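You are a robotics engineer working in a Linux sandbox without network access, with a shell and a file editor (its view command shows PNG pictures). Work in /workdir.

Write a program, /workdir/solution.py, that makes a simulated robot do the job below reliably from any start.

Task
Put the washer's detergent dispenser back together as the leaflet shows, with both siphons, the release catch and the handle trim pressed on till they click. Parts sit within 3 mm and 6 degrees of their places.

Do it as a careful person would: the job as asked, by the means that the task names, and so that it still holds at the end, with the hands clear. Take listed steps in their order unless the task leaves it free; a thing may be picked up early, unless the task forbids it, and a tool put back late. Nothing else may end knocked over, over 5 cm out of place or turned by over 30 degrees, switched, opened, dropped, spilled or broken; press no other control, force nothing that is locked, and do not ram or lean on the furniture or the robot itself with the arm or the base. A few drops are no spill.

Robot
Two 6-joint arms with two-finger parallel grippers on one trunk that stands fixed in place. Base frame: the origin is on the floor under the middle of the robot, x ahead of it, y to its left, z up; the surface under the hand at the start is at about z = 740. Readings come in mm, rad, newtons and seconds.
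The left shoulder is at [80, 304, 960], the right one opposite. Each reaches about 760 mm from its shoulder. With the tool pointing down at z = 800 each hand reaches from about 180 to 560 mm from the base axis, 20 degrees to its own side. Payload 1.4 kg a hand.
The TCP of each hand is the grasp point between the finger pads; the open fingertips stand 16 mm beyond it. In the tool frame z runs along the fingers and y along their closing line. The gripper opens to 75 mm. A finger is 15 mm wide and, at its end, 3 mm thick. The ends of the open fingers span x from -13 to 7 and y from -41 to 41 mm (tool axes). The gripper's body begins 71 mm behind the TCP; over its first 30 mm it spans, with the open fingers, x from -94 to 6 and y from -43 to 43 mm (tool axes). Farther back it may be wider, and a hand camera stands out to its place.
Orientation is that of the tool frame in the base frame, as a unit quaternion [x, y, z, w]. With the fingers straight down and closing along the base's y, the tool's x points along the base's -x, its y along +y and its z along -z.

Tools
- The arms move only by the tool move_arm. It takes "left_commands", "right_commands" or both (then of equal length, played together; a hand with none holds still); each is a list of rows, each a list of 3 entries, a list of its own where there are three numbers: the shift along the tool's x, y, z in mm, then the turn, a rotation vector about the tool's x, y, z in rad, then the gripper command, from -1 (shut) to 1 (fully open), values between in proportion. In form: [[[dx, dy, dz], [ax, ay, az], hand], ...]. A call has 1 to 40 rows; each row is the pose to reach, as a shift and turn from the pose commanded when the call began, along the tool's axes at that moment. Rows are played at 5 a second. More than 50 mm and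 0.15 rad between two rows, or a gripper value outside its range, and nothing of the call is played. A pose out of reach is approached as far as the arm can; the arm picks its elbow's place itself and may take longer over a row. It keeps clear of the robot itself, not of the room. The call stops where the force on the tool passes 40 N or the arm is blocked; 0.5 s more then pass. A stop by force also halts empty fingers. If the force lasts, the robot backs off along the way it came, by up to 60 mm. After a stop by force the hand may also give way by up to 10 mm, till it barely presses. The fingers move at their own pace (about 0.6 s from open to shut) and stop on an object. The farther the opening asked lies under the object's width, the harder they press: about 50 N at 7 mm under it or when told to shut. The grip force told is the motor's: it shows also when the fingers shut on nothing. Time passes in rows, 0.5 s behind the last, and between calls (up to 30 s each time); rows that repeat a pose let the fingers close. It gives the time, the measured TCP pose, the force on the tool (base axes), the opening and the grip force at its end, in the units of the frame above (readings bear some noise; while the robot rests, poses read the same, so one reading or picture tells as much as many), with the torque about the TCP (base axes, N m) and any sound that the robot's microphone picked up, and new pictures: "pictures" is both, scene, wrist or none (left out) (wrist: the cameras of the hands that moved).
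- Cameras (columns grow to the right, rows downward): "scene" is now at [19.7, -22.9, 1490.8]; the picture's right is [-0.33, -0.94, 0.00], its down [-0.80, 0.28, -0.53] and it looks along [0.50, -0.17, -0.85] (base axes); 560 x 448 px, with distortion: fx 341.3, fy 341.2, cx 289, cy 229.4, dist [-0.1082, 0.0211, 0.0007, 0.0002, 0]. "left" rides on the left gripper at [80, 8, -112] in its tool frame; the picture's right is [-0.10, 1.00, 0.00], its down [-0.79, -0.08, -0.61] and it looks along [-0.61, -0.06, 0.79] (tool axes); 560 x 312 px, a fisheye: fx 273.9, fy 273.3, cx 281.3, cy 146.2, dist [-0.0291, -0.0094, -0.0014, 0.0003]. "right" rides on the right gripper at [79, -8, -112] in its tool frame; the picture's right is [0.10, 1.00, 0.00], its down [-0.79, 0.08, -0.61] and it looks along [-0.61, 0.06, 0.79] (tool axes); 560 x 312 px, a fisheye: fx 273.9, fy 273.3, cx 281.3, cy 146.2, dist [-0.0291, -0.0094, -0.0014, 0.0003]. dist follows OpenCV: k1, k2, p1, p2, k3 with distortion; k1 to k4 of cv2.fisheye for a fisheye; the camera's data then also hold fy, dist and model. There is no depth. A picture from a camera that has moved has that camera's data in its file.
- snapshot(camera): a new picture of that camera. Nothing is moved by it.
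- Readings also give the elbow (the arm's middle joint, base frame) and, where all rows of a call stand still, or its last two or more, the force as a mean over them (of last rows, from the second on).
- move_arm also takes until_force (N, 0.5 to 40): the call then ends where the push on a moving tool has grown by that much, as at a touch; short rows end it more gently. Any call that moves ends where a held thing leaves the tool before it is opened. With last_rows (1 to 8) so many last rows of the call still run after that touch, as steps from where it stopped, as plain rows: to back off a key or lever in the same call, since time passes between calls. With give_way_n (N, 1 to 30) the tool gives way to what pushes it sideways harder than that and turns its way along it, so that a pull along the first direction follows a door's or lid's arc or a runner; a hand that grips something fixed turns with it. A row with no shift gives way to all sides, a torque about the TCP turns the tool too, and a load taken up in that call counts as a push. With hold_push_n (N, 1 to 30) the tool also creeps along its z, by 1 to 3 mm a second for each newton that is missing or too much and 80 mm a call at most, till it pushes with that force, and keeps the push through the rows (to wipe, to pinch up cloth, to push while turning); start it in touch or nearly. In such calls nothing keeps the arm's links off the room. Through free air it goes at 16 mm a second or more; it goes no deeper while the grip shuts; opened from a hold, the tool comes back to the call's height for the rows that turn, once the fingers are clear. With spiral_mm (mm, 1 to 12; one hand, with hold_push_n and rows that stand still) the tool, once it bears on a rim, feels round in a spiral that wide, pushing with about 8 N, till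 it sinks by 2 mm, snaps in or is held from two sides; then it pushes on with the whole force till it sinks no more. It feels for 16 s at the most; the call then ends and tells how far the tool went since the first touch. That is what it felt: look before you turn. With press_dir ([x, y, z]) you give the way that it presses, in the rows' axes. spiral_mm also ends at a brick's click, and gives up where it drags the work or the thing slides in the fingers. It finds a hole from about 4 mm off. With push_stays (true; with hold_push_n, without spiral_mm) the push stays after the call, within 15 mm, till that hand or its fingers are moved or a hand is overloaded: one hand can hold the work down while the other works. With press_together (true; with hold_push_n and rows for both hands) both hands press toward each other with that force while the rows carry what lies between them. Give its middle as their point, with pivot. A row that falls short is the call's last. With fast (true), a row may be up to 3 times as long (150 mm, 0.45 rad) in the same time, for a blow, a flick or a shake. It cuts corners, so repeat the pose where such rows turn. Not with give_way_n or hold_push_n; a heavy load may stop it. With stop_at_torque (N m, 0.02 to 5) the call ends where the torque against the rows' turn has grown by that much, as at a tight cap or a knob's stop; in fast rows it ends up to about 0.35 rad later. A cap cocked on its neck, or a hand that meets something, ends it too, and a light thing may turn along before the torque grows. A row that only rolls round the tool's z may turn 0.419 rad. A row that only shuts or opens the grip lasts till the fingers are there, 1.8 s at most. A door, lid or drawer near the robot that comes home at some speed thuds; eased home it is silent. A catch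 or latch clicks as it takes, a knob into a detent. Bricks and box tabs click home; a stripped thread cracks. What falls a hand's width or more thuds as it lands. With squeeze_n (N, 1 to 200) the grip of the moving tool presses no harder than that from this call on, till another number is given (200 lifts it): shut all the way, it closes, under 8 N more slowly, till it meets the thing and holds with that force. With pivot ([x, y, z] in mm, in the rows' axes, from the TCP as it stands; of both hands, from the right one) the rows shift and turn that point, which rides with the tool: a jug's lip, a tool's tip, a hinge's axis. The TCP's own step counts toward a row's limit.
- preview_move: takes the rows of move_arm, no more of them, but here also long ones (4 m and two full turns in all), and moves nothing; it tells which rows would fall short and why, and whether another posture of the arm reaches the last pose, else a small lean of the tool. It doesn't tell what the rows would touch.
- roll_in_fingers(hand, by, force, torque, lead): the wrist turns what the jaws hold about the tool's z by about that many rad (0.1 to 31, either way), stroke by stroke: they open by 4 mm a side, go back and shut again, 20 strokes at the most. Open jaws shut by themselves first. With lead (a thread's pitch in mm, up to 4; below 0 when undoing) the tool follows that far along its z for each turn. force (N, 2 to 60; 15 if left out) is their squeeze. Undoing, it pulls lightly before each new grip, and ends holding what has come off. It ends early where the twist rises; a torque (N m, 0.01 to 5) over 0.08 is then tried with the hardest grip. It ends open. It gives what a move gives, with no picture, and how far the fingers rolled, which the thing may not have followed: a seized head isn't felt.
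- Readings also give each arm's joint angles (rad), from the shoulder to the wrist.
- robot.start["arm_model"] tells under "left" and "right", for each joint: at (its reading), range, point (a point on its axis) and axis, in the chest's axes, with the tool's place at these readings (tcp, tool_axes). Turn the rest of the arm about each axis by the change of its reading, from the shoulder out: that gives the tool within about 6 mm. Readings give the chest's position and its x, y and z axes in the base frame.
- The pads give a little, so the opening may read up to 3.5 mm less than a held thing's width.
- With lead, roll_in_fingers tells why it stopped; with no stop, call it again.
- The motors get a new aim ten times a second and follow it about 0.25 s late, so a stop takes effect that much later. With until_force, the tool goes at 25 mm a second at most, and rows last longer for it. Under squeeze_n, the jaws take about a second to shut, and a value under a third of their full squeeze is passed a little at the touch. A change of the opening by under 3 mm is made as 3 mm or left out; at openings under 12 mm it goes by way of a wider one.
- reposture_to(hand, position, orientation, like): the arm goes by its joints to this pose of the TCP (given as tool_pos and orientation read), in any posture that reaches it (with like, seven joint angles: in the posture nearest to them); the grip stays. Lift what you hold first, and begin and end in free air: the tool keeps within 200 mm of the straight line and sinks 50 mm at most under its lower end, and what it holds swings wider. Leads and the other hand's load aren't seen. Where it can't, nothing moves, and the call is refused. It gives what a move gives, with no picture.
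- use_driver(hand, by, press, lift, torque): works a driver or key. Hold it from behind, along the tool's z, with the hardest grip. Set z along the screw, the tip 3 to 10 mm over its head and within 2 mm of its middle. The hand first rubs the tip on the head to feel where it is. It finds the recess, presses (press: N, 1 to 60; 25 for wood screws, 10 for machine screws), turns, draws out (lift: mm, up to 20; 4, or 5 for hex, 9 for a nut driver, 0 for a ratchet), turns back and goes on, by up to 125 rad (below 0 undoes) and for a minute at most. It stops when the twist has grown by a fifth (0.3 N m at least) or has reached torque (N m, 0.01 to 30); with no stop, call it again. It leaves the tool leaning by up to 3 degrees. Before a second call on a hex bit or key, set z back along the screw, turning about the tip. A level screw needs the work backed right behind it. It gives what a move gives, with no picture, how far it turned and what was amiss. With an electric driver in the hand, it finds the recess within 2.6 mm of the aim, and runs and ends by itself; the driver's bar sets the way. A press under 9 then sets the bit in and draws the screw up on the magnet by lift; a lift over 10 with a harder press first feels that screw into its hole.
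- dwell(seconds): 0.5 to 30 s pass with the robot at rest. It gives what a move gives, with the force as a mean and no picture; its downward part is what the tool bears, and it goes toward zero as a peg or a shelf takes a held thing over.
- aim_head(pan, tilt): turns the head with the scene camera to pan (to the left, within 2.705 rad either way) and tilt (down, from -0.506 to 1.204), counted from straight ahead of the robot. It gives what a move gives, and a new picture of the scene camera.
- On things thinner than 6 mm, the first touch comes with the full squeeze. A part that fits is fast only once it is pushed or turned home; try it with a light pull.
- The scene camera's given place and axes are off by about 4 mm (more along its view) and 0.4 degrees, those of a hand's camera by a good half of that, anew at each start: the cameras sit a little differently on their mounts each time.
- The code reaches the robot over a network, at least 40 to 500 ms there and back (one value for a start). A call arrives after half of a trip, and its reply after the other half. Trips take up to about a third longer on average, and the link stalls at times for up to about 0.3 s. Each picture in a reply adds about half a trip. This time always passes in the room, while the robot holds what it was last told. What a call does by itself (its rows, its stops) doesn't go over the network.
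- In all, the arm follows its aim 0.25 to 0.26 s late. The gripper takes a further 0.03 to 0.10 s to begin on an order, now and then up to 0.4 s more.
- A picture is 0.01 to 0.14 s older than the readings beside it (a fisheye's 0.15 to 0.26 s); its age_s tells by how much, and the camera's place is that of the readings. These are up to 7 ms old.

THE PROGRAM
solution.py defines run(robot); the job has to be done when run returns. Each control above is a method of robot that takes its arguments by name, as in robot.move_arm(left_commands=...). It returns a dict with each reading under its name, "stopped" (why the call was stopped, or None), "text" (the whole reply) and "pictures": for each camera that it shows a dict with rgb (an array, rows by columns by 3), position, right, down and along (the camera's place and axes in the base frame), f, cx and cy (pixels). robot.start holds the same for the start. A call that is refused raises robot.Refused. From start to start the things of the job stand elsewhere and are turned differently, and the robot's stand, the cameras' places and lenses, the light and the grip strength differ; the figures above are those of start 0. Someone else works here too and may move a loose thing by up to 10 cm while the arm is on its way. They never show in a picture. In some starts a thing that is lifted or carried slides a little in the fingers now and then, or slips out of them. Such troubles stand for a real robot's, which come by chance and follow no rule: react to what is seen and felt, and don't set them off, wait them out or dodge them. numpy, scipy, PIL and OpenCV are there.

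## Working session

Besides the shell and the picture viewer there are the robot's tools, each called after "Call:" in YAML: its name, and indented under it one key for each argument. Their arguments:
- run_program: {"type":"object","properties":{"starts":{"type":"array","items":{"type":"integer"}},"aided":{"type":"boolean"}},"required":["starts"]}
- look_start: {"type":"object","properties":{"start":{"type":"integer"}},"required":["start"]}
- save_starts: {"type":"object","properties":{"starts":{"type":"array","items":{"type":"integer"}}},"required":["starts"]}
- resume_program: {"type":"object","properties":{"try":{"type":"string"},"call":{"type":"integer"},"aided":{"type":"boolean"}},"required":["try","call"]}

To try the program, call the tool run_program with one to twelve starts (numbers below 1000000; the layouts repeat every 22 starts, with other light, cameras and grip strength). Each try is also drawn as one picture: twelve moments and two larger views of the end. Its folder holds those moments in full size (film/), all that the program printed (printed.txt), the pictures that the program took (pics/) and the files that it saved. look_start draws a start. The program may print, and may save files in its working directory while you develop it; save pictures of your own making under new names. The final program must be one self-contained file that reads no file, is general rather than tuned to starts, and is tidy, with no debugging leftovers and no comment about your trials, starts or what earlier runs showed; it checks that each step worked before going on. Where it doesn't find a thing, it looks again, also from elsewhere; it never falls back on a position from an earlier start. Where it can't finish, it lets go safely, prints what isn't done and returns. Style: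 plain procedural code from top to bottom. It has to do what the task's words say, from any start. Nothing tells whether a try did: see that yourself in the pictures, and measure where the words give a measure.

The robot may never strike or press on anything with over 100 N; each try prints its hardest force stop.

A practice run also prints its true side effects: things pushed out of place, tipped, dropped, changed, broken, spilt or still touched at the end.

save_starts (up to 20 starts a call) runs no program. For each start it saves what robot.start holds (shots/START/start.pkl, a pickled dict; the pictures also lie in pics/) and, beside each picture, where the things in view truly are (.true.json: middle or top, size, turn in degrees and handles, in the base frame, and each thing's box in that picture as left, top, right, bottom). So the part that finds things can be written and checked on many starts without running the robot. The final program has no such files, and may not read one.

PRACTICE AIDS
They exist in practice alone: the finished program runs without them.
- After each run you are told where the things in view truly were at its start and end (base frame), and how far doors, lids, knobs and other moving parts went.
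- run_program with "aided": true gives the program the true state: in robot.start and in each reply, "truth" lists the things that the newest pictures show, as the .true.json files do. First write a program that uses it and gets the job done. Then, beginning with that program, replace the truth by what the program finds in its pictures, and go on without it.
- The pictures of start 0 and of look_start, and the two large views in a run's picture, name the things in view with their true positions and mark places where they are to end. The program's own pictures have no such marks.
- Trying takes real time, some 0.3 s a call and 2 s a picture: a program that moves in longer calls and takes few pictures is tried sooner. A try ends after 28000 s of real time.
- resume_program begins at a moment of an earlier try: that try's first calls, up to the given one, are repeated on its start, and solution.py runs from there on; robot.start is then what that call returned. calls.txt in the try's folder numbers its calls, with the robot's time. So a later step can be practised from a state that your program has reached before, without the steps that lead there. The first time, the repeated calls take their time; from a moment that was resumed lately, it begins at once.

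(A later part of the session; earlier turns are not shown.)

```bash
cd /workdir && cat src/p5_looking.py src/p6_room.py
```

```text
# ---------------------------------------------------------------- keeping track of things

places = {}
seated = {}
# The filter's state: the drift of each arm and the pose of each landmark.
OWN = {'left': slice(0, 9), 'right': slice(9, 18), 'dispenser': slice(18, 24), 'rest': slice(24, 30)}
landmarks = {}
doubt = np.zeros((30, 30))


def wake(robot):
    note(robot.start)
    for hand, state in hands.items():
        state.update(aim=state['read'], opening=75.0, load=None, grip=None, clicked=False, looks=0, drift=np.zeros(9))
        state.update(camera=inv(state['read']) @ make_view(robot.start['pictures'][hand])['pose'], mount_known=spread(2.5, 0.01))
        q = joints_for(hand, pose(arm_base(hand) + (380, 0, -130), DOWN))[0]
        levers = np.array([(tool_for(hand, q + nudge) - tool_for(hand, q))[:3, 3] / 1e-4 for nudge in np.eye(6) * 1e-4]).T
        causes = np.block([[np.eye(6), np.zeros((6, 3))], [-levers, np.eye(3)]]) * np.r_[[1.3 * DEG] * 6, [3.0] * 3]
        doubt[OWN[hand], OWN[hand]] = causes @ causes.T


def place(name, T):
    places[name] = T
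    if name == 'dispenser':
        places.update({part: T @ seat for part, seat in seated.items()})


def middle_of(name):
    return apply(places[name], SHAPE[name]['middle'])


def find_mount(hand, view):
    """Corrects the camera's place on the hand by the outline of the open fingers."""
    state = hands[hand]
    prior = inv(state['camera'])
    T, fit, told = refine(view, 'fingers', prior, prior, state['mount_known'], (12, 10, 7, 5, 3, 2, 1.5))
    if fit > 0.6:
        state['camera'], state['mount_known'] = inv(T), state['mount_known'] + told


def hand_view(robot, hand, reply):
    """The picture of the hand's camera, with its true pose and with the gripper as a screen."""
    state = hands[hand]
    if hand not in reply.get('pictures', {}):
        reply = robot.snapshot(camera=hand)
    view = make_view(reply['pictures'][hand])
    if state['width'] > 74.5 and state['mount_known'][2, 2] < 3:
        find_mount(hand, view)
    view.update(hand=hand, pose=tool(hand) @ state['camera'], gripper=gripper_screens(state['camera'], state['width']))
    if state['load']:
        place(state['load'], tool(hand) @ state['held'])
    return view


def set_screens(view, name):
    """Makes everything but the named thing a screen in this view."""
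    view['screens'] = list(view.get('gripper', []))
    for other, T in places.items():
        if other != name:
            view['screens'].append(('boxes', inv(T) @ view['pose'], SHAPE[other]['opaque']))


def best_fit(view, name, guesses, frame, reach, millimetres, degrees):
    """The best fit within reach mm of guesses that are sure to so many mm and degrees in a frame.

    Gives the pose, how well it fits and what the picture tells of it.
    """
    to_camera = inv(view['pose'])
    guesses, frame = [to_camera @ T for T in guesses], to_camera @ frame
    pixels = reach * view['f'] / np.linalg.norm(apply(guesses[0], SHAPE[name]['middle']))
    fits = [(guesses[0], 0.0, np.zeros((6, 6)))]
    for _, T, guess in search(view, name, guesses, spread(millimetres, 1, frame)[:3, :3], pixels, 1.0 + pixels / 20)[:3]:
        fits.append(refine(view, name, T, guess, spread(millimetres, degrees, inv(guess) @ frame)))
        if fits[-1][1] > 0.85:
            break
    T, fit, told = max(fits, key=lambda item: item[1])
    return view['pose'] @ T, fit, told


def see(view, name, reach=6.0, turns=(0,), loose=1.0, enough=0.5):
    """Looks for a thing that rests near its known place; notes the place and gives how well it fits."""
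    set_screens(view, name)
    guesses = [turned(places[name], Z * angle * DEG, middle_of(name)) for angle in turns]
    T, fit, view['told'] = best_fit(view, name, guesses, pose(middle_of(name)), reach,
                                    np.array((2.5, 2.5, 1.5)) * loose, (0.6 * loose, 0.6 * loose, 5))
    if fit > enough:
        place(name, T)
    return fit


def see_load(view):
    """Measures how the held thing sits in the fingers; gives how well it fits."""
    state, now = hands[view['hand']], tool(view['hand'])
    name, grip, to_camera = state['load'], state['grip'], inv(state['camera'])
    set_screens(view, name)
    firm = spread((0.6, 0.5, 1.5), (0.5, 0.7, 0.5), inv(grip))
    T, fit, _ = refine(view, name, to_camera @ state['held'], to_camera @ grip, firm, (4, 3, 2, 2, 1.5))
    T = view['pose'] @ T
    if fit < 0.6:
        guesses = [now @ pose(axes=turn(Y * angle * DEG)) @ grip for angle in range(-30, 31, 5)]
        slid, better, _ = best_fit(view, name, guesses, now, 12, (1.5, 0.6, 3), (0.8, 3, 0.8))
        LOG('    slid? %.2f %.2f' % (fit, better), fmt(inv(now) @ slid @ inv(grip)))  # DEV
        if better > max(fit + 0.3, 0.7):
            T, fit, state['grip'] = slid, better, inv(now) @ slid
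    if fit > 0.45:
        state['held'] = inv(now) @ T
    place(name, now @ state['held'])
    return fit


def learn_drift(view, name):
    """One step of a Kalman filter that learns the joints' errors from a landmark that has just been seen."""
    hand, own, T = view['hand'], OWN[name], places[name]
    state, seen = hands[hand], inv(view['pose']) @ T
    off = to_step(inv(landmarks[name]) @ T) if name in landmarks else np.full(6, np.inf)
    if np.linalg.norm(off[:2]) > (20 if state['looks'] < 2 else 9) or abs(off[5]) > 6 * DEG:
        mat = 1.5 * (name == 'dispenser')
        landmarks[name] = pose((*T[:2, 3], TABLE_Z + mat), turn(aligning(T[:3, 2], Z)) @ T[:3, :3])
        doubt[own], doubt[:, own] = 0, 0
        doubt[own, own] = inv(spread((30, 30, 0.5 + mat), (0.2 + mat / 4, 0.2 + mat / 4, 10)))

    def miss(change):
        camera = true_pose_at(hand, state['read'], state['drift'] + change[OWN[hand]]) @ state['camera']
        return to_step(inv(landmarks[name] @ to_pose(change[own])) @ camera @ seen)

    base = miss(np.zeros(30))
    rates = np.stack([(miss(nudge) - base) / 1e-4 for nudge in np.eye(30) * 1e-4], 1)
    noise = inv(view['told'] + spread(50, 20)) + inv(spread(1.5, 0.3))
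    gain = doubt @ rates.T @ inv(rates @ doubt @ rates.T + noise)
    change = -gain @ base
    doubt[:] -= gain @ rates @ doubt
    for side in hands:
        hands[side]['drift'] = hands[side]['drift'] + change[OWN[side]]
    for mark in landmarks:
        landmarks[mark] = landmarks[mark] @ to_pose(change[OWN[mark]])
    state['looks'] += 1
    view['pose'] = tool(hand) @ state['camera']
    place(name, view['pose'] @ seen)


def see_landmarks(view):
    """Learns from the dispenser and the slotted rest where they are near and in good sight."""
    rough = hands[view['hand']]['looks'] == 0
    for name in ('dispenser', 'rest'):
        if name in places and np.linalg.norm(middle_of(name) - view['pose'][:3, 3]) < 330:
            set_screens(view, name)
            if outline(view, name, inv(view['pose']) @ places[name])[4] > 0.4:
                if see(view, name, 30 if rough else 14, (-4, 0, 4), 6 if rough else 3, 0.75) > 0.75:
                    learn_drift(view, name)


# ---------------------------------------------------------------- the room

CELL, MAP_CORNER, MAP_SHAPE = 2.0, np.array([-100.0, -900.0]), (620, 900)
GRID = np.dstack([*(np.indices(MAP_SHAPE) * CELL + MAP_CORNER[:, None, None] + CELL / 2), np.full(MAP_SHAPE, TABLE_Z)])
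room = {'bare': np.zeros(MAP_SHAPE, bool), 'floor': np.full(MAP_SHAPE, TABLE_Z + 160, np.float32)}


def cells(points):
    index = ((points[..., :2] - MAP_CORNER) / CELL).astype(int)
    return np.clip(index[..., 0], 0, MAP_SHAPE[0] - 1), np.clip(index[..., 1], 0, MAP_SHAPE[1] - 1)


def disc(radius):
    size = 2 * int(round(radius / CELL)) + 1
    return cv2.getStructuringElement(cv2.MORPH_ELLIPSE, (size, size))


def hull_of(mask):
    return cv2.fillConvexPoly(np.zeros(mask.shape, np.uint8), cv2.convexHull(cv2.findNonZero(mask.astype(np.uint8))), 1) > 0


def blue_of_table(view):
    blue = cv2.GaussianBlur(view['log'][..., 2] - view['log'][..., 0], (0, 0), 1) > 0.2
    _, labels, sizes, _ = cv2.connectedComponentsWithStats(cv2.morphologyEx(blue.astype(np.uint8), cv2.MORPH_OPEN, disc(4)))
    return labels == 1 + sizes[1:, cv2.CC_STAT_AREA].argmax()


def see_table(view):
    """Notes where the table is bare and how far it goes. Beyond it and the robot there may be walls."""
    pixels = project(view, apply(inv(view['pose']), GRID.reshape(-1, 3))).reshape(*MAP_SHAPE, 2)
    room['bare'] |= (sample(blue_of_table(view).astype(np.float32), pixels) > 0.5) & in_picture(view, pixels)
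    room['table'] = hull_of(room['bare'])
    x, y = GRID[..., 0], np.abs(GRID[..., 1])
    room['floor'] = np.where(hull_of(room['table'] | ((x < 300) & (y < 530))), TABLE_Z, 1400).astype(np.float32)
    room['floor'][(x < 160) & (y < 410)] = 895


def heights(things, floor=None):
    """The height of whatever stands on each cell."""
    top = (room['floor'] if floor is None else floor).copy()
    for name, T in things.items():
        points = apply(T, SHAPE[name]['skin'])
        np.maximum.at(top, cells(points), points[:, 2].astype(np.float32))
    return top


def resting(name, up, yaw, spot):
    """The pose of a thing that rests with its middle over a spot, on the table or on the slotted rest."""
    R, level = turn(Z * yaw) @ turn(aligning(np.array(up, float) + 1e-9 * X, Z)), TABLE_Z
    if name in PARTS and 'rest' in places and (np.abs(apply(inv(places['rest']), (*spot[:2], level))[:2]) < (100, 65)).all():
        level += 6
    middle, lowest = R @ SHAPE[name]['middle'], (SHAPE[name]['corners'] @ R[2]).min()
    return pose((spot[0] - middle[0], spot[1] - middle[1], level - lowest), R)


def settle(name):
    """Sets the place of a thing down on the nearest of its ways to rest."""
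    R = places[name][:3, :3]
    if name in SIPHONS and abs(R[2, 2]) < 0.7:
        R = np.array([Z, unit(np.cross(R[:, 2], Z)), unit(R[:, 2] * (1, 1, 0))]).T
    up = max(RESTS[name], key=lambda up: R[2] @ up)
    spin = turn(aligning(R @ up, Z)) @ R @ resting(name, up, 0, (0, 0))[:3, :3].T
    place(name, resting(name, up, np.arctan2(spin[1, 0], spin[0, 0]), middle_of(name)))


def likely_spots(view, name):
    """Points over the table where the picture shows something of the thing's colour that isn't yet known."""
    like, table = likeness(view, name), blue_of_table(view)
    weight = like.copy() if name in HUES else (~table & (like > np.median(like[table]) + 0.4)).astype(np.float32)
    known = [(T, SHAPE[other]['corners']) for other, T in places.items()
             if other != name and (other != 'rest' or name == 'handle trim') and (name not in HUES or other == 'leaflet')]
    if name in HUES and 'dispenser' in places:
        known += [(places['dispenser'], skin((x - 8, x + 8, y - 8, y + 8, low, high), 99)) for x, y, _, low, high in POSTS]
    for T, corners in known:
        cv2.fillConvexPoly(weight, cv2.convexHull(project(view, apply(inv(view['pose']) @ T, corners)).astype(np.int32)), 0)
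    width = np.sort(SHAPE[name]['size'])[1] * view['f'] / (view['pose'][2, 3] - TABLE_Z + 100)
    weight = cv2.GaussianBlur(weight * hull_of(table), (0, 0), min(width / 4, 3 if name in HUES else 8))
    level, least, spots = TABLE_Z + min(SHAPE[name]['size'][2] / 2, 130), max(0.04, 0.25 * weight.max()), []
    while weight.max() > least and len(spots) < 24:
        pixel = cv2.minMaxLoc(weight)[3]
        cv2.circle(weight, pixel, int(np.clip(width / 2, 9, 30)), 0, -1)
        ray, eye = view['pose'][:3, :3] @ rays(view, pixel), view['pose'][:3, 3]
        spots += [eye + ray * (level - eye[2]) / ray[2]] * (ray[2] < -0.3)
    return spots


def locate(view, name, spots, reach, ups):
    """Tries every turn of the thing within reach mm of the spots; gives the best fit and its pose."""
    set_screens(view, name)
    to_camera, size = inv(view['pose']), SHAPE[name]['size'].max()
    scale = view['f'] / np.linalg.norm(spots[0] - view['pose'][:3, 3])
    step, count = np.clip(max(size / 25, reach / 20) * scale, 1.2, 6), 36 if size > 80 else 18
    guesses = [to_camera @ resting(name, up, yaw, spot) for spot in spots for up in ups for yaw in np.arange(count) * 2 * np.pi / count]
    fits, level = [(0.0, 0.0, view['pose'] @ guesses[0])], spread((30, 30, 2), 1, to_camera)[:3, :3]
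    for _, T, _ in search(view, name, guesses, level, reach * scale, step)[:8]:
        T = view['pose'] @ T
        middle = apply(T, SHAPE[name]['middle'])
        turns = [turned(T, Z * angle / count, middle) for angle in (-2, 0, 2)]
        T, fit, _ = best_fit(view, name, turns, pose(middle), 6 / scale, (8, 8, 2), (0.8, 0.8, 5))
        fits.append((fit + sum(found[0] for found in search(view, name, [to_camera @ T], level, 0, 1.5)), fit, T))
    return max(fits, key=lambda item: item[0])[1:]


def see_room(view, names):
    """Looks for the named things in a picture that shows much of the table."""
    for name in names:
        spots, reach = likely_spots(view, name), np.clip(np.sort(SHAPE[name]['size'])[1] / 2, 14, 70)
        best = 0.5
        for ups in (RESTS[name][:1], RESTS[name][1:]):
            if spots and ups and best < 0.7:
                fit, T = locate(view, name, spots, reach, ups)
                if fit > best:
                    best, places[name] = fit + 0.1 * (fit < 0.6), T
                    settle(name)
        LOG('room', name, '%.2f' % best, middle_of(name) if name in places else None)  # DEV
    plates = [middle_of(name) for name in PLATES if name in places]
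    if 'rest' in names and 'rest' in places and plates and apply(inv(places['rest']), plates)[:, 1].mean() > 0:
        places['rest'] = places['rest'] @ HALF_TURN
```

```bash
cd /workdir && cat src/p7_planning.py
```

```text
# ---------------------------------------------------------------- planning

def finger_outline():
    """Points on one finger, with y counted outward from its pad."""
    points = []
    for z in (16, 12, 8, 4, 0, -4, -9, -14, -20, -26, -32, -38, -44, -50):
        back, thick = np.interp(-z, -FINGER[:, 0], FINGER[:, 1]), 2 + 0.39 * (16 - z)
        points += [(back, 0, z), (7.2, 0, z)] + [(x, thick, z) for x in np.linspace(back, 7.2, int((7.2 - back) / 9) + 2)]
    return np.array(points)


FINGER_POINTS = finger_outline()
BODY_POINTS = np.concatenate([skin((-98, 8, -52, 52, -100, -56), 22), skin((66, 96, -22, 22, -130, -98), 22),
                              skin((8, 66, -20, 20, -125, -104), 30), skin((-85, 0, -40, 40, -260, -130), 45)])
STEP_COST = 1.2
grasps = {}


def finger_points(openings):
    points = FINGER_POINTS + np.asarray(openings, float)[..., None, None] * Y / 2
    return np.concatenate([points, points * (1, -1, 1)], -2)


def grasps_of(name):
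    """All ways to hold a thing: the tool's pose in the thing's frame, the point held, the width there and a cost."""
    if name not in grasps:
        found = []
        for point, axis, width, cost in HOLDS[name]:
            for closing in (np.array(axis), -np.array(axis)):
                for angle in np.arange(-130, 131, 10):
                    R = np.array([np.cross(Z, closing), closing, -Z]).T @ turn(Y * angle * DEG)
                    for depth in (2, 4.5, 7, 10):
                        T = pose(point + R[:, 2] * (depth - 16), R)
                        points = np.concatenate([finger_points(width + 4), finger_points(width + 16), BODY_POINTS])
                        if not within(SHAPE[name]['bulk'] + (-1.2, 1.2) * 3, apply(T, points)).any():
                            found.append((T, point, width, cost + 0.03 * (10 - depth)))
        grasps[name] = dict(zip(('tool', 'point', 'width', 'cost'), map(np.array, zip(*found))))
    return grasps[name]


def obstacles(things):
    """Height maps in which the things are widened by a little and by a good margin."""
    top = heights(things)
    return cv2.dilate(top, disc(2)), cv2.dilate(top, disc(12))


def all_but(*names):
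    return {name: T for name, T in places.items() if name not in names}


def headroom(points, top):
    return (points[..., 2] - top[cells(points)]).min(-1)


def arm_cost(hand, T, lift):
    """How awkward it is for the arm to reach these tool poses and to rise from them."""
    T = shifted(T, -hands[hand]['drift'][6:])
    margin = np.minimum(joints_for(hand, T)[1], joints_for(hand, shifted(T, Z * lift))[1])
    lean = np.arccos(np.clip(-T[..., 2, 2], -1, 1))
    return np.where(margin > 0.06, (lean / (55 * DEG)) ** 2 + 1.2 * np.clip(1 - margin / 0.3, 0, 1) ** 2, np.inf)


def crowding(T, widths, maps, gaps):
    """How tight it is round the hand at these poses, and by how much the fingers can best open there."""
    costs, best = np.full(len(T), np.inf), np.zeros(len(T))
    for first in range(0, len(T), 2000):
        some = np.arange(first, min(first + 2000, len(T)))
        body = headroom(apply(T[some], BODY_POINTS), maps[1])
        some, body = some[body > 6], body[body > 6]
        for gap in gaps:
            points = apply(T[some], finger_points(np.minimum(widths[some] + gap, 75)))
            free = headroom(points, maps[0]) > 1.0
            some, body, points = some[free], body[free], points[free]
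            costs[some] = 0.4 * (headroom(points, maps[1]) < 0) + 0.5 * np.clip(1 - body / 25, 0, 1) + 0.05 * (gaps[-1] - gap)
            best[some] = gap
    return costs, best


def holding_costs(name, poses, maps, lift=45, gaps=(8, 16, 24)):
    """For each hand, pose of the thing and grasp: the cost of holding it so. Also the gap for the fingers."""
    grasp = grasps_of(name)
    ups = poses[:, 2, :3]
    at, by = np.nonzero((np.abs(ups @ grasp['tool'][:, :3, 1].T) < 0.06) & (ups @ grasp['tool'][:, :3, 2].T < -0.4))
    T = poses[at] @ grasp['tool'][by]
    arm = np.array([arm_cost(hand, T, lift) for hand in hands])
    near = np.isfinite(arm).any(0)
    costs, gap = np.full((2, len(poses), len(grasp['cost'])), np.inf, np.float32), np.zeros((len(poses), len(grasp['cost'])))
    tight, gap[at[near], by[near]] = crowding(T[near], grasp['width'][by[near]], maps, gaps)
    costs[:, at[near], by[near]] = arm[:, near] + tight + grasp['cost'][by[near]] / 2
    return costs, gap


def picking_costs(name, maps):
    """For each hand and grasp: the cost of taking the thing from its place, the tool's pose on it and the opening.

    Out at the arm's reach the fingers may meet a loose thing askew; it then turns into line as they shut.
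    """
    grasp, place = grasps_of(name), places[name]
    lift = 55 if name in PLATES else 40
    costs, gap = holding_costs(name, place[None], maps, lift)
    costs, tools, opening = costs[:, 0], np.array([grasp['tool']] * 2), np.array([grasp['width'] + gap[0]] * 2)
    T = place @ grasp['tool']
    usable = np.nonzero((np.abs(T[:, 2, 1]) < 0.06) & (T[:, 2, 2] < -0.4))[0]
    yaws, tilts = SKEWS.get(name, ((0,), (0,)))
    point, along = apply(place, grasp['point'][usable]), np.cross(T[usable, :3, 1], Z)
    for yaw, tilt in [(yaw, tilt) for yaw in yaws for tilt in tilts if yaw or tilt]:
        R = turn(Z * yaw * DEG) @ turn(along * tilt * DEG)
        askew = pose(point - (R @ point[..., None])[..., 0], R) @ T[usable]
        wide = grasp['width'][usable] + 0.5 * (abs(yaw) + abs(tilt))
        askew[:, 2, 3] += np.clip(TABLE_Z + 1.2 - apply(askew, finger_points(wide + 8))[..., 2].min(1), 0, 2.5)
        tight, gap = crowding(askew, wide, maps, (8, 16))
        for k, hand in enumerate(hands):
            cost = arm_cost(hand, askew, lift) + tight + grasp['cost'][usable] / 2 + 0.8 + (yaw / 25) ** 2 + (tilt / 18) ** 2
            better = cost < costs[k, usable]
            chosen = usable[better]
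            costs[k, chosen], tools[k, chosen], opening[k, chosen] = cost[better], inv(place) @ askew[better], (wide + gap)[better]
    return costs, tools, np.minimum(opening, 75)


def seats_of(name):
    """The poses in the dispenser's frame in which the part is home."""
    count = 12 if name in SIPHONS else 1 if name == 'front panel' else 2
    return pose(PARTS[name][0], turn(np.arange(count)[:, None] * Z * 2 * np.pi / count))


def seat_crowding(name):
    """For each seat and grasp: how tight it is round the hand in the dispenser, and the gap that the fingers can open by."""
    body, order, grasp = pose((500, 0, TABLE_Z)), list(PARTS), grasps_of(name)
    things = {other: body @ seats_of(other)[0] for other in order[:order.index(name)]}
    top = heights(dict(things, dispenser=body), np.full(MAP_SHAPE, TABLE_Z, np.float32))
    T = shifted((body @ seats_of(name)[:, None] @ grasp['tool']).reshape(-1, 4, 4), -Z * 2.5)
    costs, gap = np.full(len(T), np.inf), np.zeros(len(T))
    upright = T[:, 2, 2] < (-0.9 if PARTS[name][2] else -0.4)
    widths = np.tile(grasp['width'], len(seats_of(name)))[upright]
    costs[upright], gap[upright] = crowding(T[upright], widths, (cv2.dilate(top, disc(1)), cv2.dilate(top, disc(10))), (1, 5, 9))
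    costs[gap < 5] = np.inf
    return costs.reshape(-1, len(grasp['cost'])), gap.reshape(-1, len(grasp['cost']))


def seating_costs(name, bodies, maps):
    """For each hand, pose of the dispenser, seat and grasp: the cost of fitting the part so."""
    grasp, (tight, _) = grasps_of(name), seat_crowding(name)
    seat, by = np.nonzero(np.isfinite(tight))
    T = bodies[:, None] @ (seats_of(name)[seat] @ grasp['tool'][by])
    lean = np.arccos(np.clip(-T[..., 2, 2], -1, 1))
    blocked = np.array([headroom(apply(tools, BODY_POINTS[::3]), maps[1]) < 6 for tools in T])
    costs = []
    for hand in hands:
        out = np.linalg.norm((T[..., :3, 3] - arm_base(hand))[..., :2], axis=-1)
        cost = arm_cost(hand, T, PARTS[name][1] + 35) + tight[seat, by] + grasp['cost'][by] + (lean / (30 * DEG)) ** 2
        costs.append(np.where(blocked, np.inf, cost + PARTS[name][2] * (out / 480) ** 2))
    return np.array(costs), seat, by


def footprint(name):
    low, high = SHAPE[name]['corners'].min(0), SHAPE[name]['corners'].max(0)
    return skin(np.c_[low, high], max(12, SHAPE[name]['size'].max() / 12))


def distance_to(mask):
    return cv2.distanceTransform((~mask).astype(np.uint8), cv2.DIST_L2, 3) * CELL


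def free_poses(name, keep_clear):
    """Ways to put the part down on bare table, with a cost for being near other things."""
    space = distance_to((heights({**all_but(name), **keep_clear}) > TABLE_Z) | ~room['bare'])
    spots = [(x, y) for x in range(250, 570, 45) for y in range(-495, 500, 45) if space[cells(np.array((x, y)))] > 25]
    ups = [Y] if name in PLATES else RESTS[name][:1] if name == 'front panel' else RESTS[name]
    poses = np.array([resting(name, up, yaw, spot) for spot in spots for up in ups for yaw in np.arange(12) * np.pi / 6])
    gap = space[cells(apply(poses, footprint(name)))].min(1)
    costs = np.where(gap > 18, np.clip(1 - gap / 60, 0, 1), np.inf)
    chosen = np.random.default_rng(0).permutation(np.nonzero(np.isfinite(costs))[0])[:600]
    return poses[chosen], costs[chosen]


def cheapest_chain(pick, put, remaining, extra):
    """The first move of the cheapest chain of moves; gives its whole cost, the hand, the grasp and the pose's number.

    A chain ends at a pose for what remains to be done from there, and each pose on the way costs its extra.
    """
    for _ in range(3):
        onward = (put + (remaining + extra)[:, None]).min(1)
        remaining = np.minimum(remaining, (put + onward[:, None]).min((0, 2)) + STEP_COST)
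    total = pick[:, None] + put + (remaining + extra)[:, None]
    hand, at, by = np.unravel_index(total.argmin(), total.shape)
    return total.min(), hand, by, at


def move_of(name, picking, hand, by, goal, gap, home):
    grasp = grasps_of(name)
    return {'name': name, 'hand': list(hands)[hand], 'pick': picking[1][hand, by], 'opening': picking[2][hand, by],
            'held': grasp['tool'][by], 'point': grasp['point'][by], 'width': grasp['width'][by], 'goal': goal, 'gap': gap, 'home': home}


def plan_part(name, body, aside=None):
    """The next move that brings a part toward its seat in the dispenser at this pose, or only aside from a place."""
    maps = obstacles(all_but(name))
    picking = picking_costs(name, maps)
    seating, seat, by = seating_costs(name, body[None], obstacles(all_but('dispenser', name, *(PARTS if aside else seated))))
    direct = picking[0][:, by] + seating[:, 0]
    best, move = np.inf, None
    if not aside and np.isfinite(direct).any():
        best, (hand, k) = direct.min(), np.unravel_index(direct.argmin(), direct.shape)
        move = move_of(name, picking, hand, by[k], seats_of(name)[seat[k]], seat_crowding(name)[1][seat[k], by[k]], True)
    if best > picking[0].min() + seating.min() + STEP_COST + 0.6 or aside:
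        poses, extra = free_poses(name, aside or {})
        put, gap = holding_costs(name, poses, maps)
        remaining = (put[:, :, by] + seating).min((0, 2)) + STEP_COST
        cost, hand, grasp, at = cheapest_chain(picking[0], put, np.minimum(remaining, 50 if aside else np.inf), extra)
        if cost < best:
            best, move = cost, move_of(name, picking, hand, grasp, poses[at], gap[at, grasp], False)
    LOG('plan', name, '%.1f' % best, describe(move))  # DEV
    return move


def plan_dispenser():
    """Chooses where the dispenser is best worked on. Gives that pose, the next move toward it and the parts in its way."""
    todo = [name for name in PARTS if name not in seated]
    loose = [name for name in todo if name in places]
    fixed = obstacles(all_but('dispenser', *PARTS))
    space = distance_to((fixed[0] > TABLE_Z) | ~room['table'])
    bodies = [resting('dispenser', Z, yaw, (x, y)) for x in range(280, 500, 30) for y in range(-240, 241, 40) for yaw in np.arange(18) * np.pi / 9]
    bodies, ground = np.array([places['dispenser']] + bodies), skin((-96, 96, -112, 96, 0, 0), 12)
    fits = space[cells(apply(bodies, ground))].min(1) > 10
    bodies = bodies[fits | (np.arange(len(bodies)) == 0)]
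    work, in_way = np.zeros(len(bodies)), np.zeros((len(loose), len(bodies)), bool)
    for name in todo:
        seating, _, by = seating_costs(name, bodies, fixed)
        pick = picking_costs(name, obstacles(all_but(name)))[0] if name in places else np.zeros((2, len(grasps_of(name)['cost'])))
        easiest = np.minimum(pick.min(1), 8)
        regrasped = np.minimum(easiest + STEP_COST + 1, easiest[::-1] + STEP_COST + 2.5) + 3 * (name in PLATES)
        work += np.minimum((np.minimum(pick[:, by], regrasped[:, None])[:, None] + seating).min((0, 2)), 40)
    for k, name in enumerate(loose):
        gap = distance_to(heights({name: places[name]}, np.zeros(MAP_SHAPE, np.float32)) > 0)[cells(apply(bodies, ground))].min(1)
        in_way[k] = gap < 18
        work += 0.5 * np.clip(1 - gap / 50, 0, 1)
    in_way[:, 0] = False
    extra = np.array([4 if name == 'front panel' or name in PLATES else 1.5 for name in loose]) @ in_way
    picking = picking_costs('dispenser', obstacles(all_but('dispenser')))
    put, gap = holding_costs('dispenser', bodies, fixed)
    cost, hand, by, at = cheapest_chain(picking[0], put, work, extra + STEP_COST)
    LOG('work pose: stay %.1f move %.1f' % (work[0], cost), 'there %.1f' % work[at], [n for n, w in zip(loose, in_way[:, at]) if w])  # DEV
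    if work[0] <= cost:
        return None, []
    move = move_of('dispenser', picking, hand, by, bodies[at], gap[at, by], False)
    LOG(describe(move))  # DEV
    return move, [name for name, blocks in zip(loose, in_way[:, at]) if blocks]
```

```bash
cd /workdir && cat src/p8_skills.py src/p9_run.py
```

```text
# ---------------------------------------------------------------- getting about

def bulk_of(hand):
    """Points all round the hand and what it holds, in the tool's frame."""
    state = hands[hand]
    load = [apply(state['held'], footprint(state['load']))] if state['load'] else []
    return np.concatenate([finger_points(max(state['opening'], state['width'])), BODY_POINTS] + load)


def raised(hand, T, lift):
    """A pose about that much higher, drawn in and leaned as far as the arm needs."""
    if lift <= 0:
        return T
    q = joints_for(hand, shifted(T, Z * lift))[0]
    q += max(0, 0.6 - q[2]) * np.array([0, -0.5, 1, -0.5, 0, 0])
    return tool_for(hand, np.clip(q, JOINT_LOW + 0.08, JOINT_HIGH - 0.08))


def route(hand, start, end):
    """The lowest way between two poses that clears everything, and by how much it does."""
    points, load = bulk_of(hand), hands[hand]['load']
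    top, best = obstacles(all_but(load, *(seated if load == 'dispenser' else ())))[1], (-np.inf, [])
    for level in (35, 65, 95, 125, 160, 200):
        first, last = (raised(hand, T, TABLE_Z + level - apply(true_pose_at(hand, T), points)[:, 2].min()) for T in (start, end))
        across = arc(hand, first, last)
        clear = headroom(apply(np.array([true_pose_at(hand, T) for T in across]), points), top).min()
        if clear > best[0]:
            best = clear, (arc(hand, start, first) if first is not start else []) + across + (arc(hand, last, end) if last is not end else [])
        if clear > 25:
            break
    return best


def park_pose(hand):
    return pose((190, 440 * SIDE[hand], 1000), DOWN)


def go_to(robot, hand, end, pictures='none'):
    start = hands[hand]['aim']
    clear, path = route(hand, start, end)
    if clear < 15:
        for swing in (0, -0.5, 0.5):
            via = turned(pose(arm_base(hand) + (270, 0, 0), DOWN), Z * swing, arm_base(hand))
            there, back = route(hand, start, via), route(hand, via, end)
            if min(there[0], back[0]) > clear + 5:
                clear, path = min(there[0], back[0]), there[1] + back[1]
        LOG('tight route', clear)  # DEV
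    return play(robot, hand, path + [end] * 2, pictures)


def park(robot, hand):
    if np.linalg.norm((hands[hand]['aim'] - park_pose(hand))[:3, 3]) > 15:
        go_to(robot, hand, park_pose(hand))


def travel(robot, hand, target):
    """Takes the tool to a true pose in free air, with the other arm out of the way; gives the view from there."""
    park(robot, OTHER[hand])
    return hand_view(robot, hand, go_to(robot, hand, shifted(reading_for(hand, target), Z * 4), 'wrist'))


def step_to(robot, hand, target, pace=10.0):
    return hand_view(robot, hand, slide(robot, hand, target, pace, 'wrist'))


def come_again(robot, hand, target):
    """Backs off and comes down on a true pose always the same way, so that the joints' friction cancels out."""
    aim = hands[hand]['aim']
    end = aim @ inv(tool(hand)) @ target
    aside = unit(np.cross(Z, end[:3, 3] - arm_base(hand)))
    top, halfway = shifted(end, Z * 13 - 3 * aside * np.sign(aside @ places['dispenser'][:3, 1])), shifted(end, Z * 6)
    path = line(aim, top, 10) + [top] + line(top, halfway, 4) + line(halfway, end, 4) + [end]
    return hand_view(robot, hand, play(robot, hand, path, 'wrist'))


# ---------------------------------------------------------------- looking closely

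def viewpoints(hand, target, distance, unseen=()):
    """Tool poses from which the hand's camera has a point in sight, with their lines of sight and a cost."""
    camera = hands[hand]['camera']
    ray = camera[:3, :3] @ (0, -np.sin(12 * DEG), np.cos(12 * DEG))
    swing = turn(Z * np.arctan2(*(target - arm_base(hand))[1::-1]))
    R = np.array([swing @ turn(-Y * lean * DEG) @ turn(X * side * DEG) @ DOWN @ turn(Z * roll * DEG)
                  for lean in (-15, 0, 15, 30, 45) for side in (-20, 0, 20) for roll in (-90, -45, 0, 45, 90)])
    far = np.repeat(distance + np.array([0, 40, 90, 150, 230]), len(R))
    R = np.tile(R, (5, 1, 1))
    sight = R @ ray
    T = pose(target - sight * far[:, None] - R @ camera[:3, 3], R)
    clear = headroom(apply(T, np.concatenate([finger_points(75), BODY_POINTS])), obstacles(places)[1]) > 28
    hidden = headroom(target - sight[:, None] * np.arange(10, 160, 4)[:, None], obstacles(all_but(*unseen))[0]) < 5
    cost = arm_cost(hand, T, 0) + far / 150 + 2 * hidden + 1.5 * (1 + sight[:, 2])
    usable = clear & np.isfinite(cost)
    return T[usable], sight[usable], cost[usable]


def look_from(robot, hand, T):
    hands[hand]['opening'] = 75.0
    view = travel(robot, hand, T)
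    see_landmarks(view)
    return view


def calibrate(robot, hand):
    """Looks at the dispenser and the slotted rest from several postures to learn the errors of the arm's joints."""
    visited = []
    while hands[hand]['looks'] < 5 and len(visited) < 7:
        name = 'rest' if len(visited) in (2, 3) and 'rest' in places else 'dispenser'
        poses, _, cost = viewpoints(hand, middle_of(name), 220, [name, *PARTS])
        if not len(poses):
            visited.append(np.full(6, 9.0))
            continue
        joints = joints_for(hand, poses)[0]
        novelty = np.min([np.linalg.norm((joints - q) * (2, 2, 1, 1, 1.5, 0.7), axis=1) for q in visited], 0) if visited else 0
        k = np.argmin(cost - 1.5 * np.minimum(novelty, 1.3))
        visited.append(joints[k])
        view = look_from(robot, hand, poses[k])
        LOG('calib', hand, name, hands[hand]['looks'], places[name][:3, 3], hands[hand]['drift'][:6] / DEG, hands[hand]['drift'][6:])  # DEV
        SHOW(view, 'calib')  # DEV


def mouth_shows(view, name):
    """Whether the end of a siphon that faces the camera is the hollow one; gives that and the end's height in the siphon."""
    T = inv(view['pose']) @ places[name]
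    end = 35.0 * (inv(T)[2, 3] > 17.5)
    spots = [(r * np.cos(a), r * np.sin(a), end) for a in np.arange(16) * np.pi / 8 for r in (1, 2.5, 3.5, 4.5, 5.2)]
    dark, middling, bright = np.percentile(sample(view['colour'].sum(2), project(view, apply(T, spots))), (8, 50, 92))
    LOG('mouth', name, end, '%.2f' % ((bright - dark) / middling))  # DEV
    return bright - dark > 0.6 * middling, end


def inspect(robot, name):
    """Has a close look at how a loose thing lies; gives whether it was there."""
    hand = min(hands, key=lambda hand: np.linalg.norm(middle_of(name) - arm_base(hand)))
    calibrate(robot, hand)
    poses, sight, cost = viewpoints(hand, middle_of(name), 150 if SHAPE[name]['size'].max() < 150 else 215, [name])
    along = np.abs(sight @ places[name][:3, 2 if name in SIPHONS else 1])
    if name in SIPHONS or name in PLATES:
        cost += 6 * np.clip(0.6 - along, 0, 1)
    for _ in range(min(2, len(poses))):
        k = cost.argmin()
        cost += 2 * (sight @ sight[k] > 0.85)
        view = look_from(robot, hand, poses[k])
        fit, T = locate(view, name, [middle_of(name)], 25, [places[name][2, :3]])
        if fit < 0.7:
            spots = [middle_of(name)] + [spot for spot in likely_spots(view, name)[:3] if np.linalg.norm(spot - middle_of(name)) < 160]
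            fit, T = max((fit + 0.1, T), locate(view, name, spots, 30, RESTS[name]), key=lambda found: found[0])
        LOG('inspect', name, hand, '%.2f' % fit, apply(T, SHAPE[name]['middle']), T[2, :3])  # DEV
        if fit < 0.62:
            SHOW(view, 'unseen')  # DEV
            continue
        moved = np.linalg.norm(apply(T, SHAPE[name]['middle']) - middle_of(name)) > 35 or angle_between(T[:3, 2], places[name][:3, 2]) % 2.6 > 0.5
        place(name, T)
        SHOW(view, 'inspect')  # DEV
        if name in SIPHONS:
            hollow, end = mouth_shows(view, name)
            if hollow != (end == 0):
                place(name, T @ pose((0, 0, 35), turn(X * np.pi)))
        settle(name)
        if moved:
            return inspect(robot, name)
        for other in all_but(name, 'leaflet', 'dispenser', 'rest', *seated):
            if np.linalg.norm(middle_of(other) - middle_of(name)) < 60 + SHAPE[other]['size'].max() / 2:
                see(view, other, 14, (-5, 0, 5), 2, 0.7)
                settle(other)
        return True
    return False


def survey(robot, names):
    """Looks over the table for things, with the head's camera first and then with those of the hands."""
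    for hand in hands:
        park(robot, hand)
    for name in names + list(seated) * ('dispenser' in names):
        places.pop(name, None)
    for pan in (0, 0.45, -0.45):
        if any(name not in places for name in names):
            view = make_view(robot.aim_head(pan=pan, tilt=0.98)['pictures']['scene'])
            see_table(view)
            see_room(view, [name for name in names if name not in places])
            SHOW(view, 'survey')  # DEV
    for x, y in ((330, -200), (560, -200), (450, -480), (330, 200), (560, 200), (450, 450)):
        hand, missing = 'left' if y > 0 else 'right', [name for name in names if name not in places and name != 'leaflet']
        poses, _, cost = viewpoints(hand, np.array((x, y, TABLE_Z)), 300) if missing and not hands[hand]['load'] else ((), (), ())
        if len(poses):
            view = look_from(robot, hand, poses[cost.argmin()])
            see_room(view, missing)
            SHOW(view, 'sweep')  # DEV


def find(robot, name):
    """Finds out how a loose thing lies now; gives whether it was found."""
    if name in places and inspect(robot, name):
        return True
    survey(robot, [name])
    return name in places and inspect(robot, name)


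# ---------------------------------------------------------------- handling

def holds_on(hand):
    """Whether the thing is still between the fingers."""
    state = hands[hand]
    return state['width'] > max(1.0, state['gripped'] - 4)


def pick(robot, move):
    """Takes a thing up as planned, steering by the hand's camera; gives whether it is in the hand."""
    hand, name = move['hand'], move['name']
    state, anchor = hands[hand], places[name]
    calibrate(robot, hand)
    state['opening'] = move['opening']
    view = travel(robot, hand, shifted(anchor @ move['pick'], Z * 45))
    see_landmarks(view)
    for k in range(5):
        last = places[name]
        place(name, anchor)
        fit = see(view, name, 12 if k == 0 else 8, (-6, 0, 6) if k == 0 else (0,), 1, 0.4)
        if fit <= 0.4:
            place(name, last)
        target = places[name] @ move['pick']
        LOG('  pick %.2f' % fit, fmt(inv(tool(hand)) @ target), 'anchor', (places[name] - anchor)[:3, 3])  # DEV
        SHOW(view, 'pick')  # DEV
        if fit < (0.45, 0.2, 0, 0, 0)[k]:
            slide(robot, hand, shifted(tool(hand), Z * 30))
            return False
        off = (target - tool(hand))[:3, 3]
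        if k == 4 or (k > 1 and np.linalg.norm(off[:2]) < 1.8 and abs(off[2]) < 1.2):
            break
        view = step_to(robot, hand, shifted(target, Z * 18 * (k == 0))) if k < 2 else come_again(robot, hand, target)
    set_jaws(robot, hand, 0)
    seen = inv(tool(hand)) @ places[name]
    axes = turn(aligning((seen @ move['held'])[:3, 1], Y)) @ seen[:3, :3]
    grip = pose(apply(seen, move['point']) * (1, 0, 1) - axes @ move['point'], axes)
    state.update(load=name, grip=grip, held=grip, gripped=state['width'], origin=places[name])
    LOG('  shut', state['width'], fmt(grip @ move['held']))  # DEV
    landmarks.pop('rest' if name in PLATES else name, None)
    if abs(state['width'] - move['width']) < 3.5 and holds_on(hand):
        view = step_to(robot, hand, shifted(tool(hand), Z * 40))
        if holds_on(hand):
            fit = see_load(view)
            LOG('  lifted %.2f' % fit, state['width'], fmt(state['held'] @ move['held']))  # DEV
            SHOW(view, 'lifted')  # DEV
            return True
        place(name, state['origin'])
    let_go(robot, hand, move['opening'] - state['width'])
    return False


def let_go(robot, hand, gap):
    """Opens the fingers by a gap and draws the hand straight up; gives the view from there."""
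    state = hands[hand]
    set_jaws(robot, hand, min(state['width'] + gap + 1.5, 75))
    state['load'] = None
    return step_to(robot, hand, shifted(tool(hand), Z * 45))


def put_down(robot, hand, goal, gap):
    """Stands the held thing on the table at a pose."""
    state = hands[hand]
    name = state['load']
    view = travel(robot, hand, shifted(goal, Z * 30) @ inv(state['held']))
    if holds_on(hand):
        fit = see_load(view)
        LOG('  over spot %.2f' % fit, state['width'], fmt(state['held'] @ inv(state['grip'])))  # DEV
        SHOW(view, 'over')  # DEV
        slide(robot, hand, shifted(goal, Z * 16) @ inv(state['held']))
        slide(robot, hand, shifted(goal, Z * 4) @ inv(state['held']), 4)
        for _ in range(5):
            if lower(robot, hand, 5)[0] < 2:
                break
        LOG('  down', fmt(inv(goal) @ tool(hand) @ state['held']))  # DEV
        place(name, tool(hand) @ state['held'])
        lower(robot, hand, -4)
    view = let_go(robot, hand, gap)
    SHOW(view, 'put')  # DEV
    settle(name)


# ---------------------------------------------------------------- fitting

# Where a part is tried next, in mm along and across the line of sight, if it doesn't sink onto its guide.
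NUDGES = ((0, 0), (0, 0), (1.5, 0), (-1.5, 0), (0, 1.2), (0, -1.2), (3, 0), (-3, 0))


def off_seat(hand, seat):
    """How far the held part is from its seat, along the dispenser's axes."""
    return (inv(places['dispenser']) @ tool(hand) @ hands[hand]['held'] - seat)[:3, 3]


def tool_over(hand, seat, offset):
    return places['dispenser'] @ shifted(seat, offset) @ inv(hands[hand]['held'])


def can_seat(hand, seat):
    """Whether the arm and the fingers can bring the part home as it sits in the hand now."""
    state, T = hands[hand], tool_over(hand, seat, (0, 0, 0))
    clear = headroom(apply(T, finger_points(state['width'] + 3)), heights(all_but(state['load'])))
    LOG('    can seat', clear, arm_cost(hand, T, 0)) if clear < 0 else None  # DEV
    return clear > -3 and np.isfinite(arm_cost(hand, T, 0))


def see_both(view, seat, reach=4.0):
    """Measures the held part and the dispenser; gives whether both are still there."""
    hand = view['hand']
    fits = see(view, 'dispenser', reach, (-3, 0, 3) if reach > 4 else (0,), 2), see_load(view)
    LOG('  ins %.2f %.2f' % fits, off_seat(hand, seat), to_step(inv(places['dispenser'] @ seat) @ tool(hand) @ hands[hand]['held'])[3:] / DEG, 'hand', hands[hand]['width'], fmt(hands[hand]['held'] @ inv(hands[hand]['grip'])))  # DEV
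    SHOW(view, 'ins')  # DEV
    return holds_on(hand) and (fits[0] > 0.5 or (reach < 14 and see(view, 'dispenser', 14, (-4, 0, 4), 2) > 0.5))


def feel_in(robot, hand, seat, entry, stir):
    """Lowers the part lightly on its guide, stirring it if asked to; gives whether it sank onto the guide."""
    state = hands[hand]
    lower(robot, hand, off_seat(hand, seat)[2] - entry + 7)
    if stir and off_seat(hand, seat)[2] > entry - 3.5:
        angles = np.arange(1, 21) * np.pi / 4
        ring = np.c_[np.cos(angles), np.sin(angles), 0 * angles] * np.minimum(1.5 + angles / 5, 3.5)[:, None]
        play(robot, hand, [shifted(state['aim'], step) for step in ring] + [state['aim']] * 2)
    if entry - 6 < off_seat(hand, seat)[2] < entry + 2.5:
        lower(robot, hand, 4)
    LOG('  felt', off_seat(hand, seat), 'entry', entry)  # DEV
    return off_seat(hand, seat)[2] < entry - 3.8


def press(robot, hand):
    """Presses down harder and harder till the part clicks, then eases off; gives whether it clicked."""
    state = hands[hand]
    start = state['aim']
    for _ in range(10):
        if state['clicked']:
            break
        sank, reply = lower(robot, hand, 7)
        LOG('  press %.1f' % sank, np.array(reply[hand + '_force']), state['clicked'])  # DEV
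        if reply['stopped'] or reply[hand + '_force'][2] > 31:
            break
    play(robot, hand, line(state['aim'], start, 8))
    return state['clicked']


def insert(robot, hand, seat, gap):
    """Brings the held part home in the dispenser; gives whether it has been let go there."""
    state = hands[hand]
    name, (_, entry, clicks) = state['load'], PARTS[state['load']]
    standoff = -Y * 6 * (name == 'front panel')
    for attempt in range(2):
        view = travel(robot, hand, tool_over(hand, seat, standoff + Z * (entry + 25)))
        see_landmarks(view)
        if see_both(view, seat, 14):
            break
        if not holds_on(hand) or attempt:
            return False
        survey(robot, ['dispenser'])
        if 'dispenser' not in places:
            return False
    landmarks.pop('dispenser', None)
    state['clicked'] = False
    view = step_to(robot, hand, tool_over(hand, seat, standoff + Z * (entry + 4)))
    for attempt, (along, across) in enumerate(NUDGES):
        sight = (inv(places['dispenser']) @ view['pose'])[:3, 3] - seat[:3, 3] - Z * entry
        hover = along * unit(sight * (1, 1, 0)) + across * unit(np.cross(Z, sight)) + Z * (entry + 4)
        for again in range(4):
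            if not see_both(view, seat) or not can_seat(hand, seat):
                return False
            off = off_seat(hand, seat) - hover
            if again == 3 or (np.linalg.norm(off[:2]) < 0.5 + 0.2 * again and abs(off[2]) < 2):
                break
            view = come_again(robot, hand, tool_over(hand, seat, hover))
        if feel_in(robot, hand, seat, entry, attempt > 0):
            break
        # The part lies on top of its guide, which tells its height better than the picture does.
        error = off_seat(hand, seat)[2] - entry
        if abs(error) < 6 and attempt == 0:
            shift = inv(tool(hand))[:3, :3] @ places['dispenser'][:3, :3] @ sight * -error / sight[2]
            state.update(grip=shifted(state['held'], shift), held=shifted(state['held'], shift))
        view = step_to(robot, hand, tool_over(hand, seat, hover + Z * 9))
    else:
        return False
    slide(robot, hand, shifted(tool(hand), -places['dispenser'][:3, 2] * off_seat(hand, seat)[2]), 4)
    for _ in range(4):
        if lower(robot, hand, 4)[0] < 1.5:
            break
    view = hand_view(robot, hand, {})
    if not see_both(view, seat) or off_seat(hand, seat)[2] > 7 or np.linalg.norm(off_seat(hand, seat)[:2]) > 5:
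        slide(robot, hand, shifted(tool(hand), Z * (entry + 15)), 6)
        return False
    if clicks:
        press(robot, hand)
    lower(robot, hand, -5)
    let_go(robot, hand, gap)
    return True


def sits_home(view, name, seat):
    """Whether a picture shows the part on its seat; its place is noted as it is seen."""
    see(view, 'dispenser', 8, (-2, 0, 2), 2)
    place(name, places['dispenser'] @ seat)
    fit = see(view, name, 5, (0,), 0.7, 0.4)
    off = to_step(inv(places['dispenser'] @ seat) @ places[name])
    LOG('  home? %s %.2f' % (name, fit), fmt(to_pose(off)))  # DEV
    SHOW(view, 'home')  # DEV
    return fit > 0.4 and np.linalg.norm(off[:3]) < 3.5 and np.linalg.norm(off[3:5]) < 5 * DEG


# ---------------------------------------------------------------- the job

THINGS = ['leaflet', 'dispenser', 'front panel', 'rest', 'gel flap', 'bleach baffle', 'softener cover', 'release catch',
          'blue siphon', 'green siphon', 'handle trim']


def carry_out(robot, move):
    """Picks a thing up and puts it down or in, as planned."""
    globals()['MOVE'] = move  # DEV
    hand, name = move['hand'], move['name']
    if not pick(robot, move):
        return
    if not move['home']:
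        put_down(robot, hand, move['goal'], move['gap'])
    elif insert(robot, hand, move['goal'], move['gap']):
        sits_home(hand_view(robot, hand, {}), name, move['goal'])
        seated[name] = move['goal']
        place('dispenser', places['dispenser'])
        LOG('SEATED', name, 'clicked', hands[hand]['clicked'])  # DEV
    else:
        LOG('PUT BACK', name)  # DEV
        put_down(robot, hand, hands[hand]['origin'], move['opening'] - move['width'])


def run(robot):
    wake(robot)
    survey(robot, THINGS)
    for _ in range(8):
        move, in_way = plan_dispenser()
        if move is None:
            break
        if in_way:
            move = plan_part(in_way[0], move['goal'], {'site': move['goal']}) if find(robot, in_way[0]) else None
        if move:
            carry_out(robot, move)
        if not in_way:
            find(robot, 'dispenser')
    for name in PARTS:
        for _ in range(6):
            move = plan_part(name, places['dispenser']) if find(robot, name) else None
            if move is None:
                break
            carry_out(robot, move)
            if name in seated:
                break
    for hand in hands:
        park(robot, hand)
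    LOG('DONE', list(seated), 't=%.0f' % NOW[0])  # DEV
```

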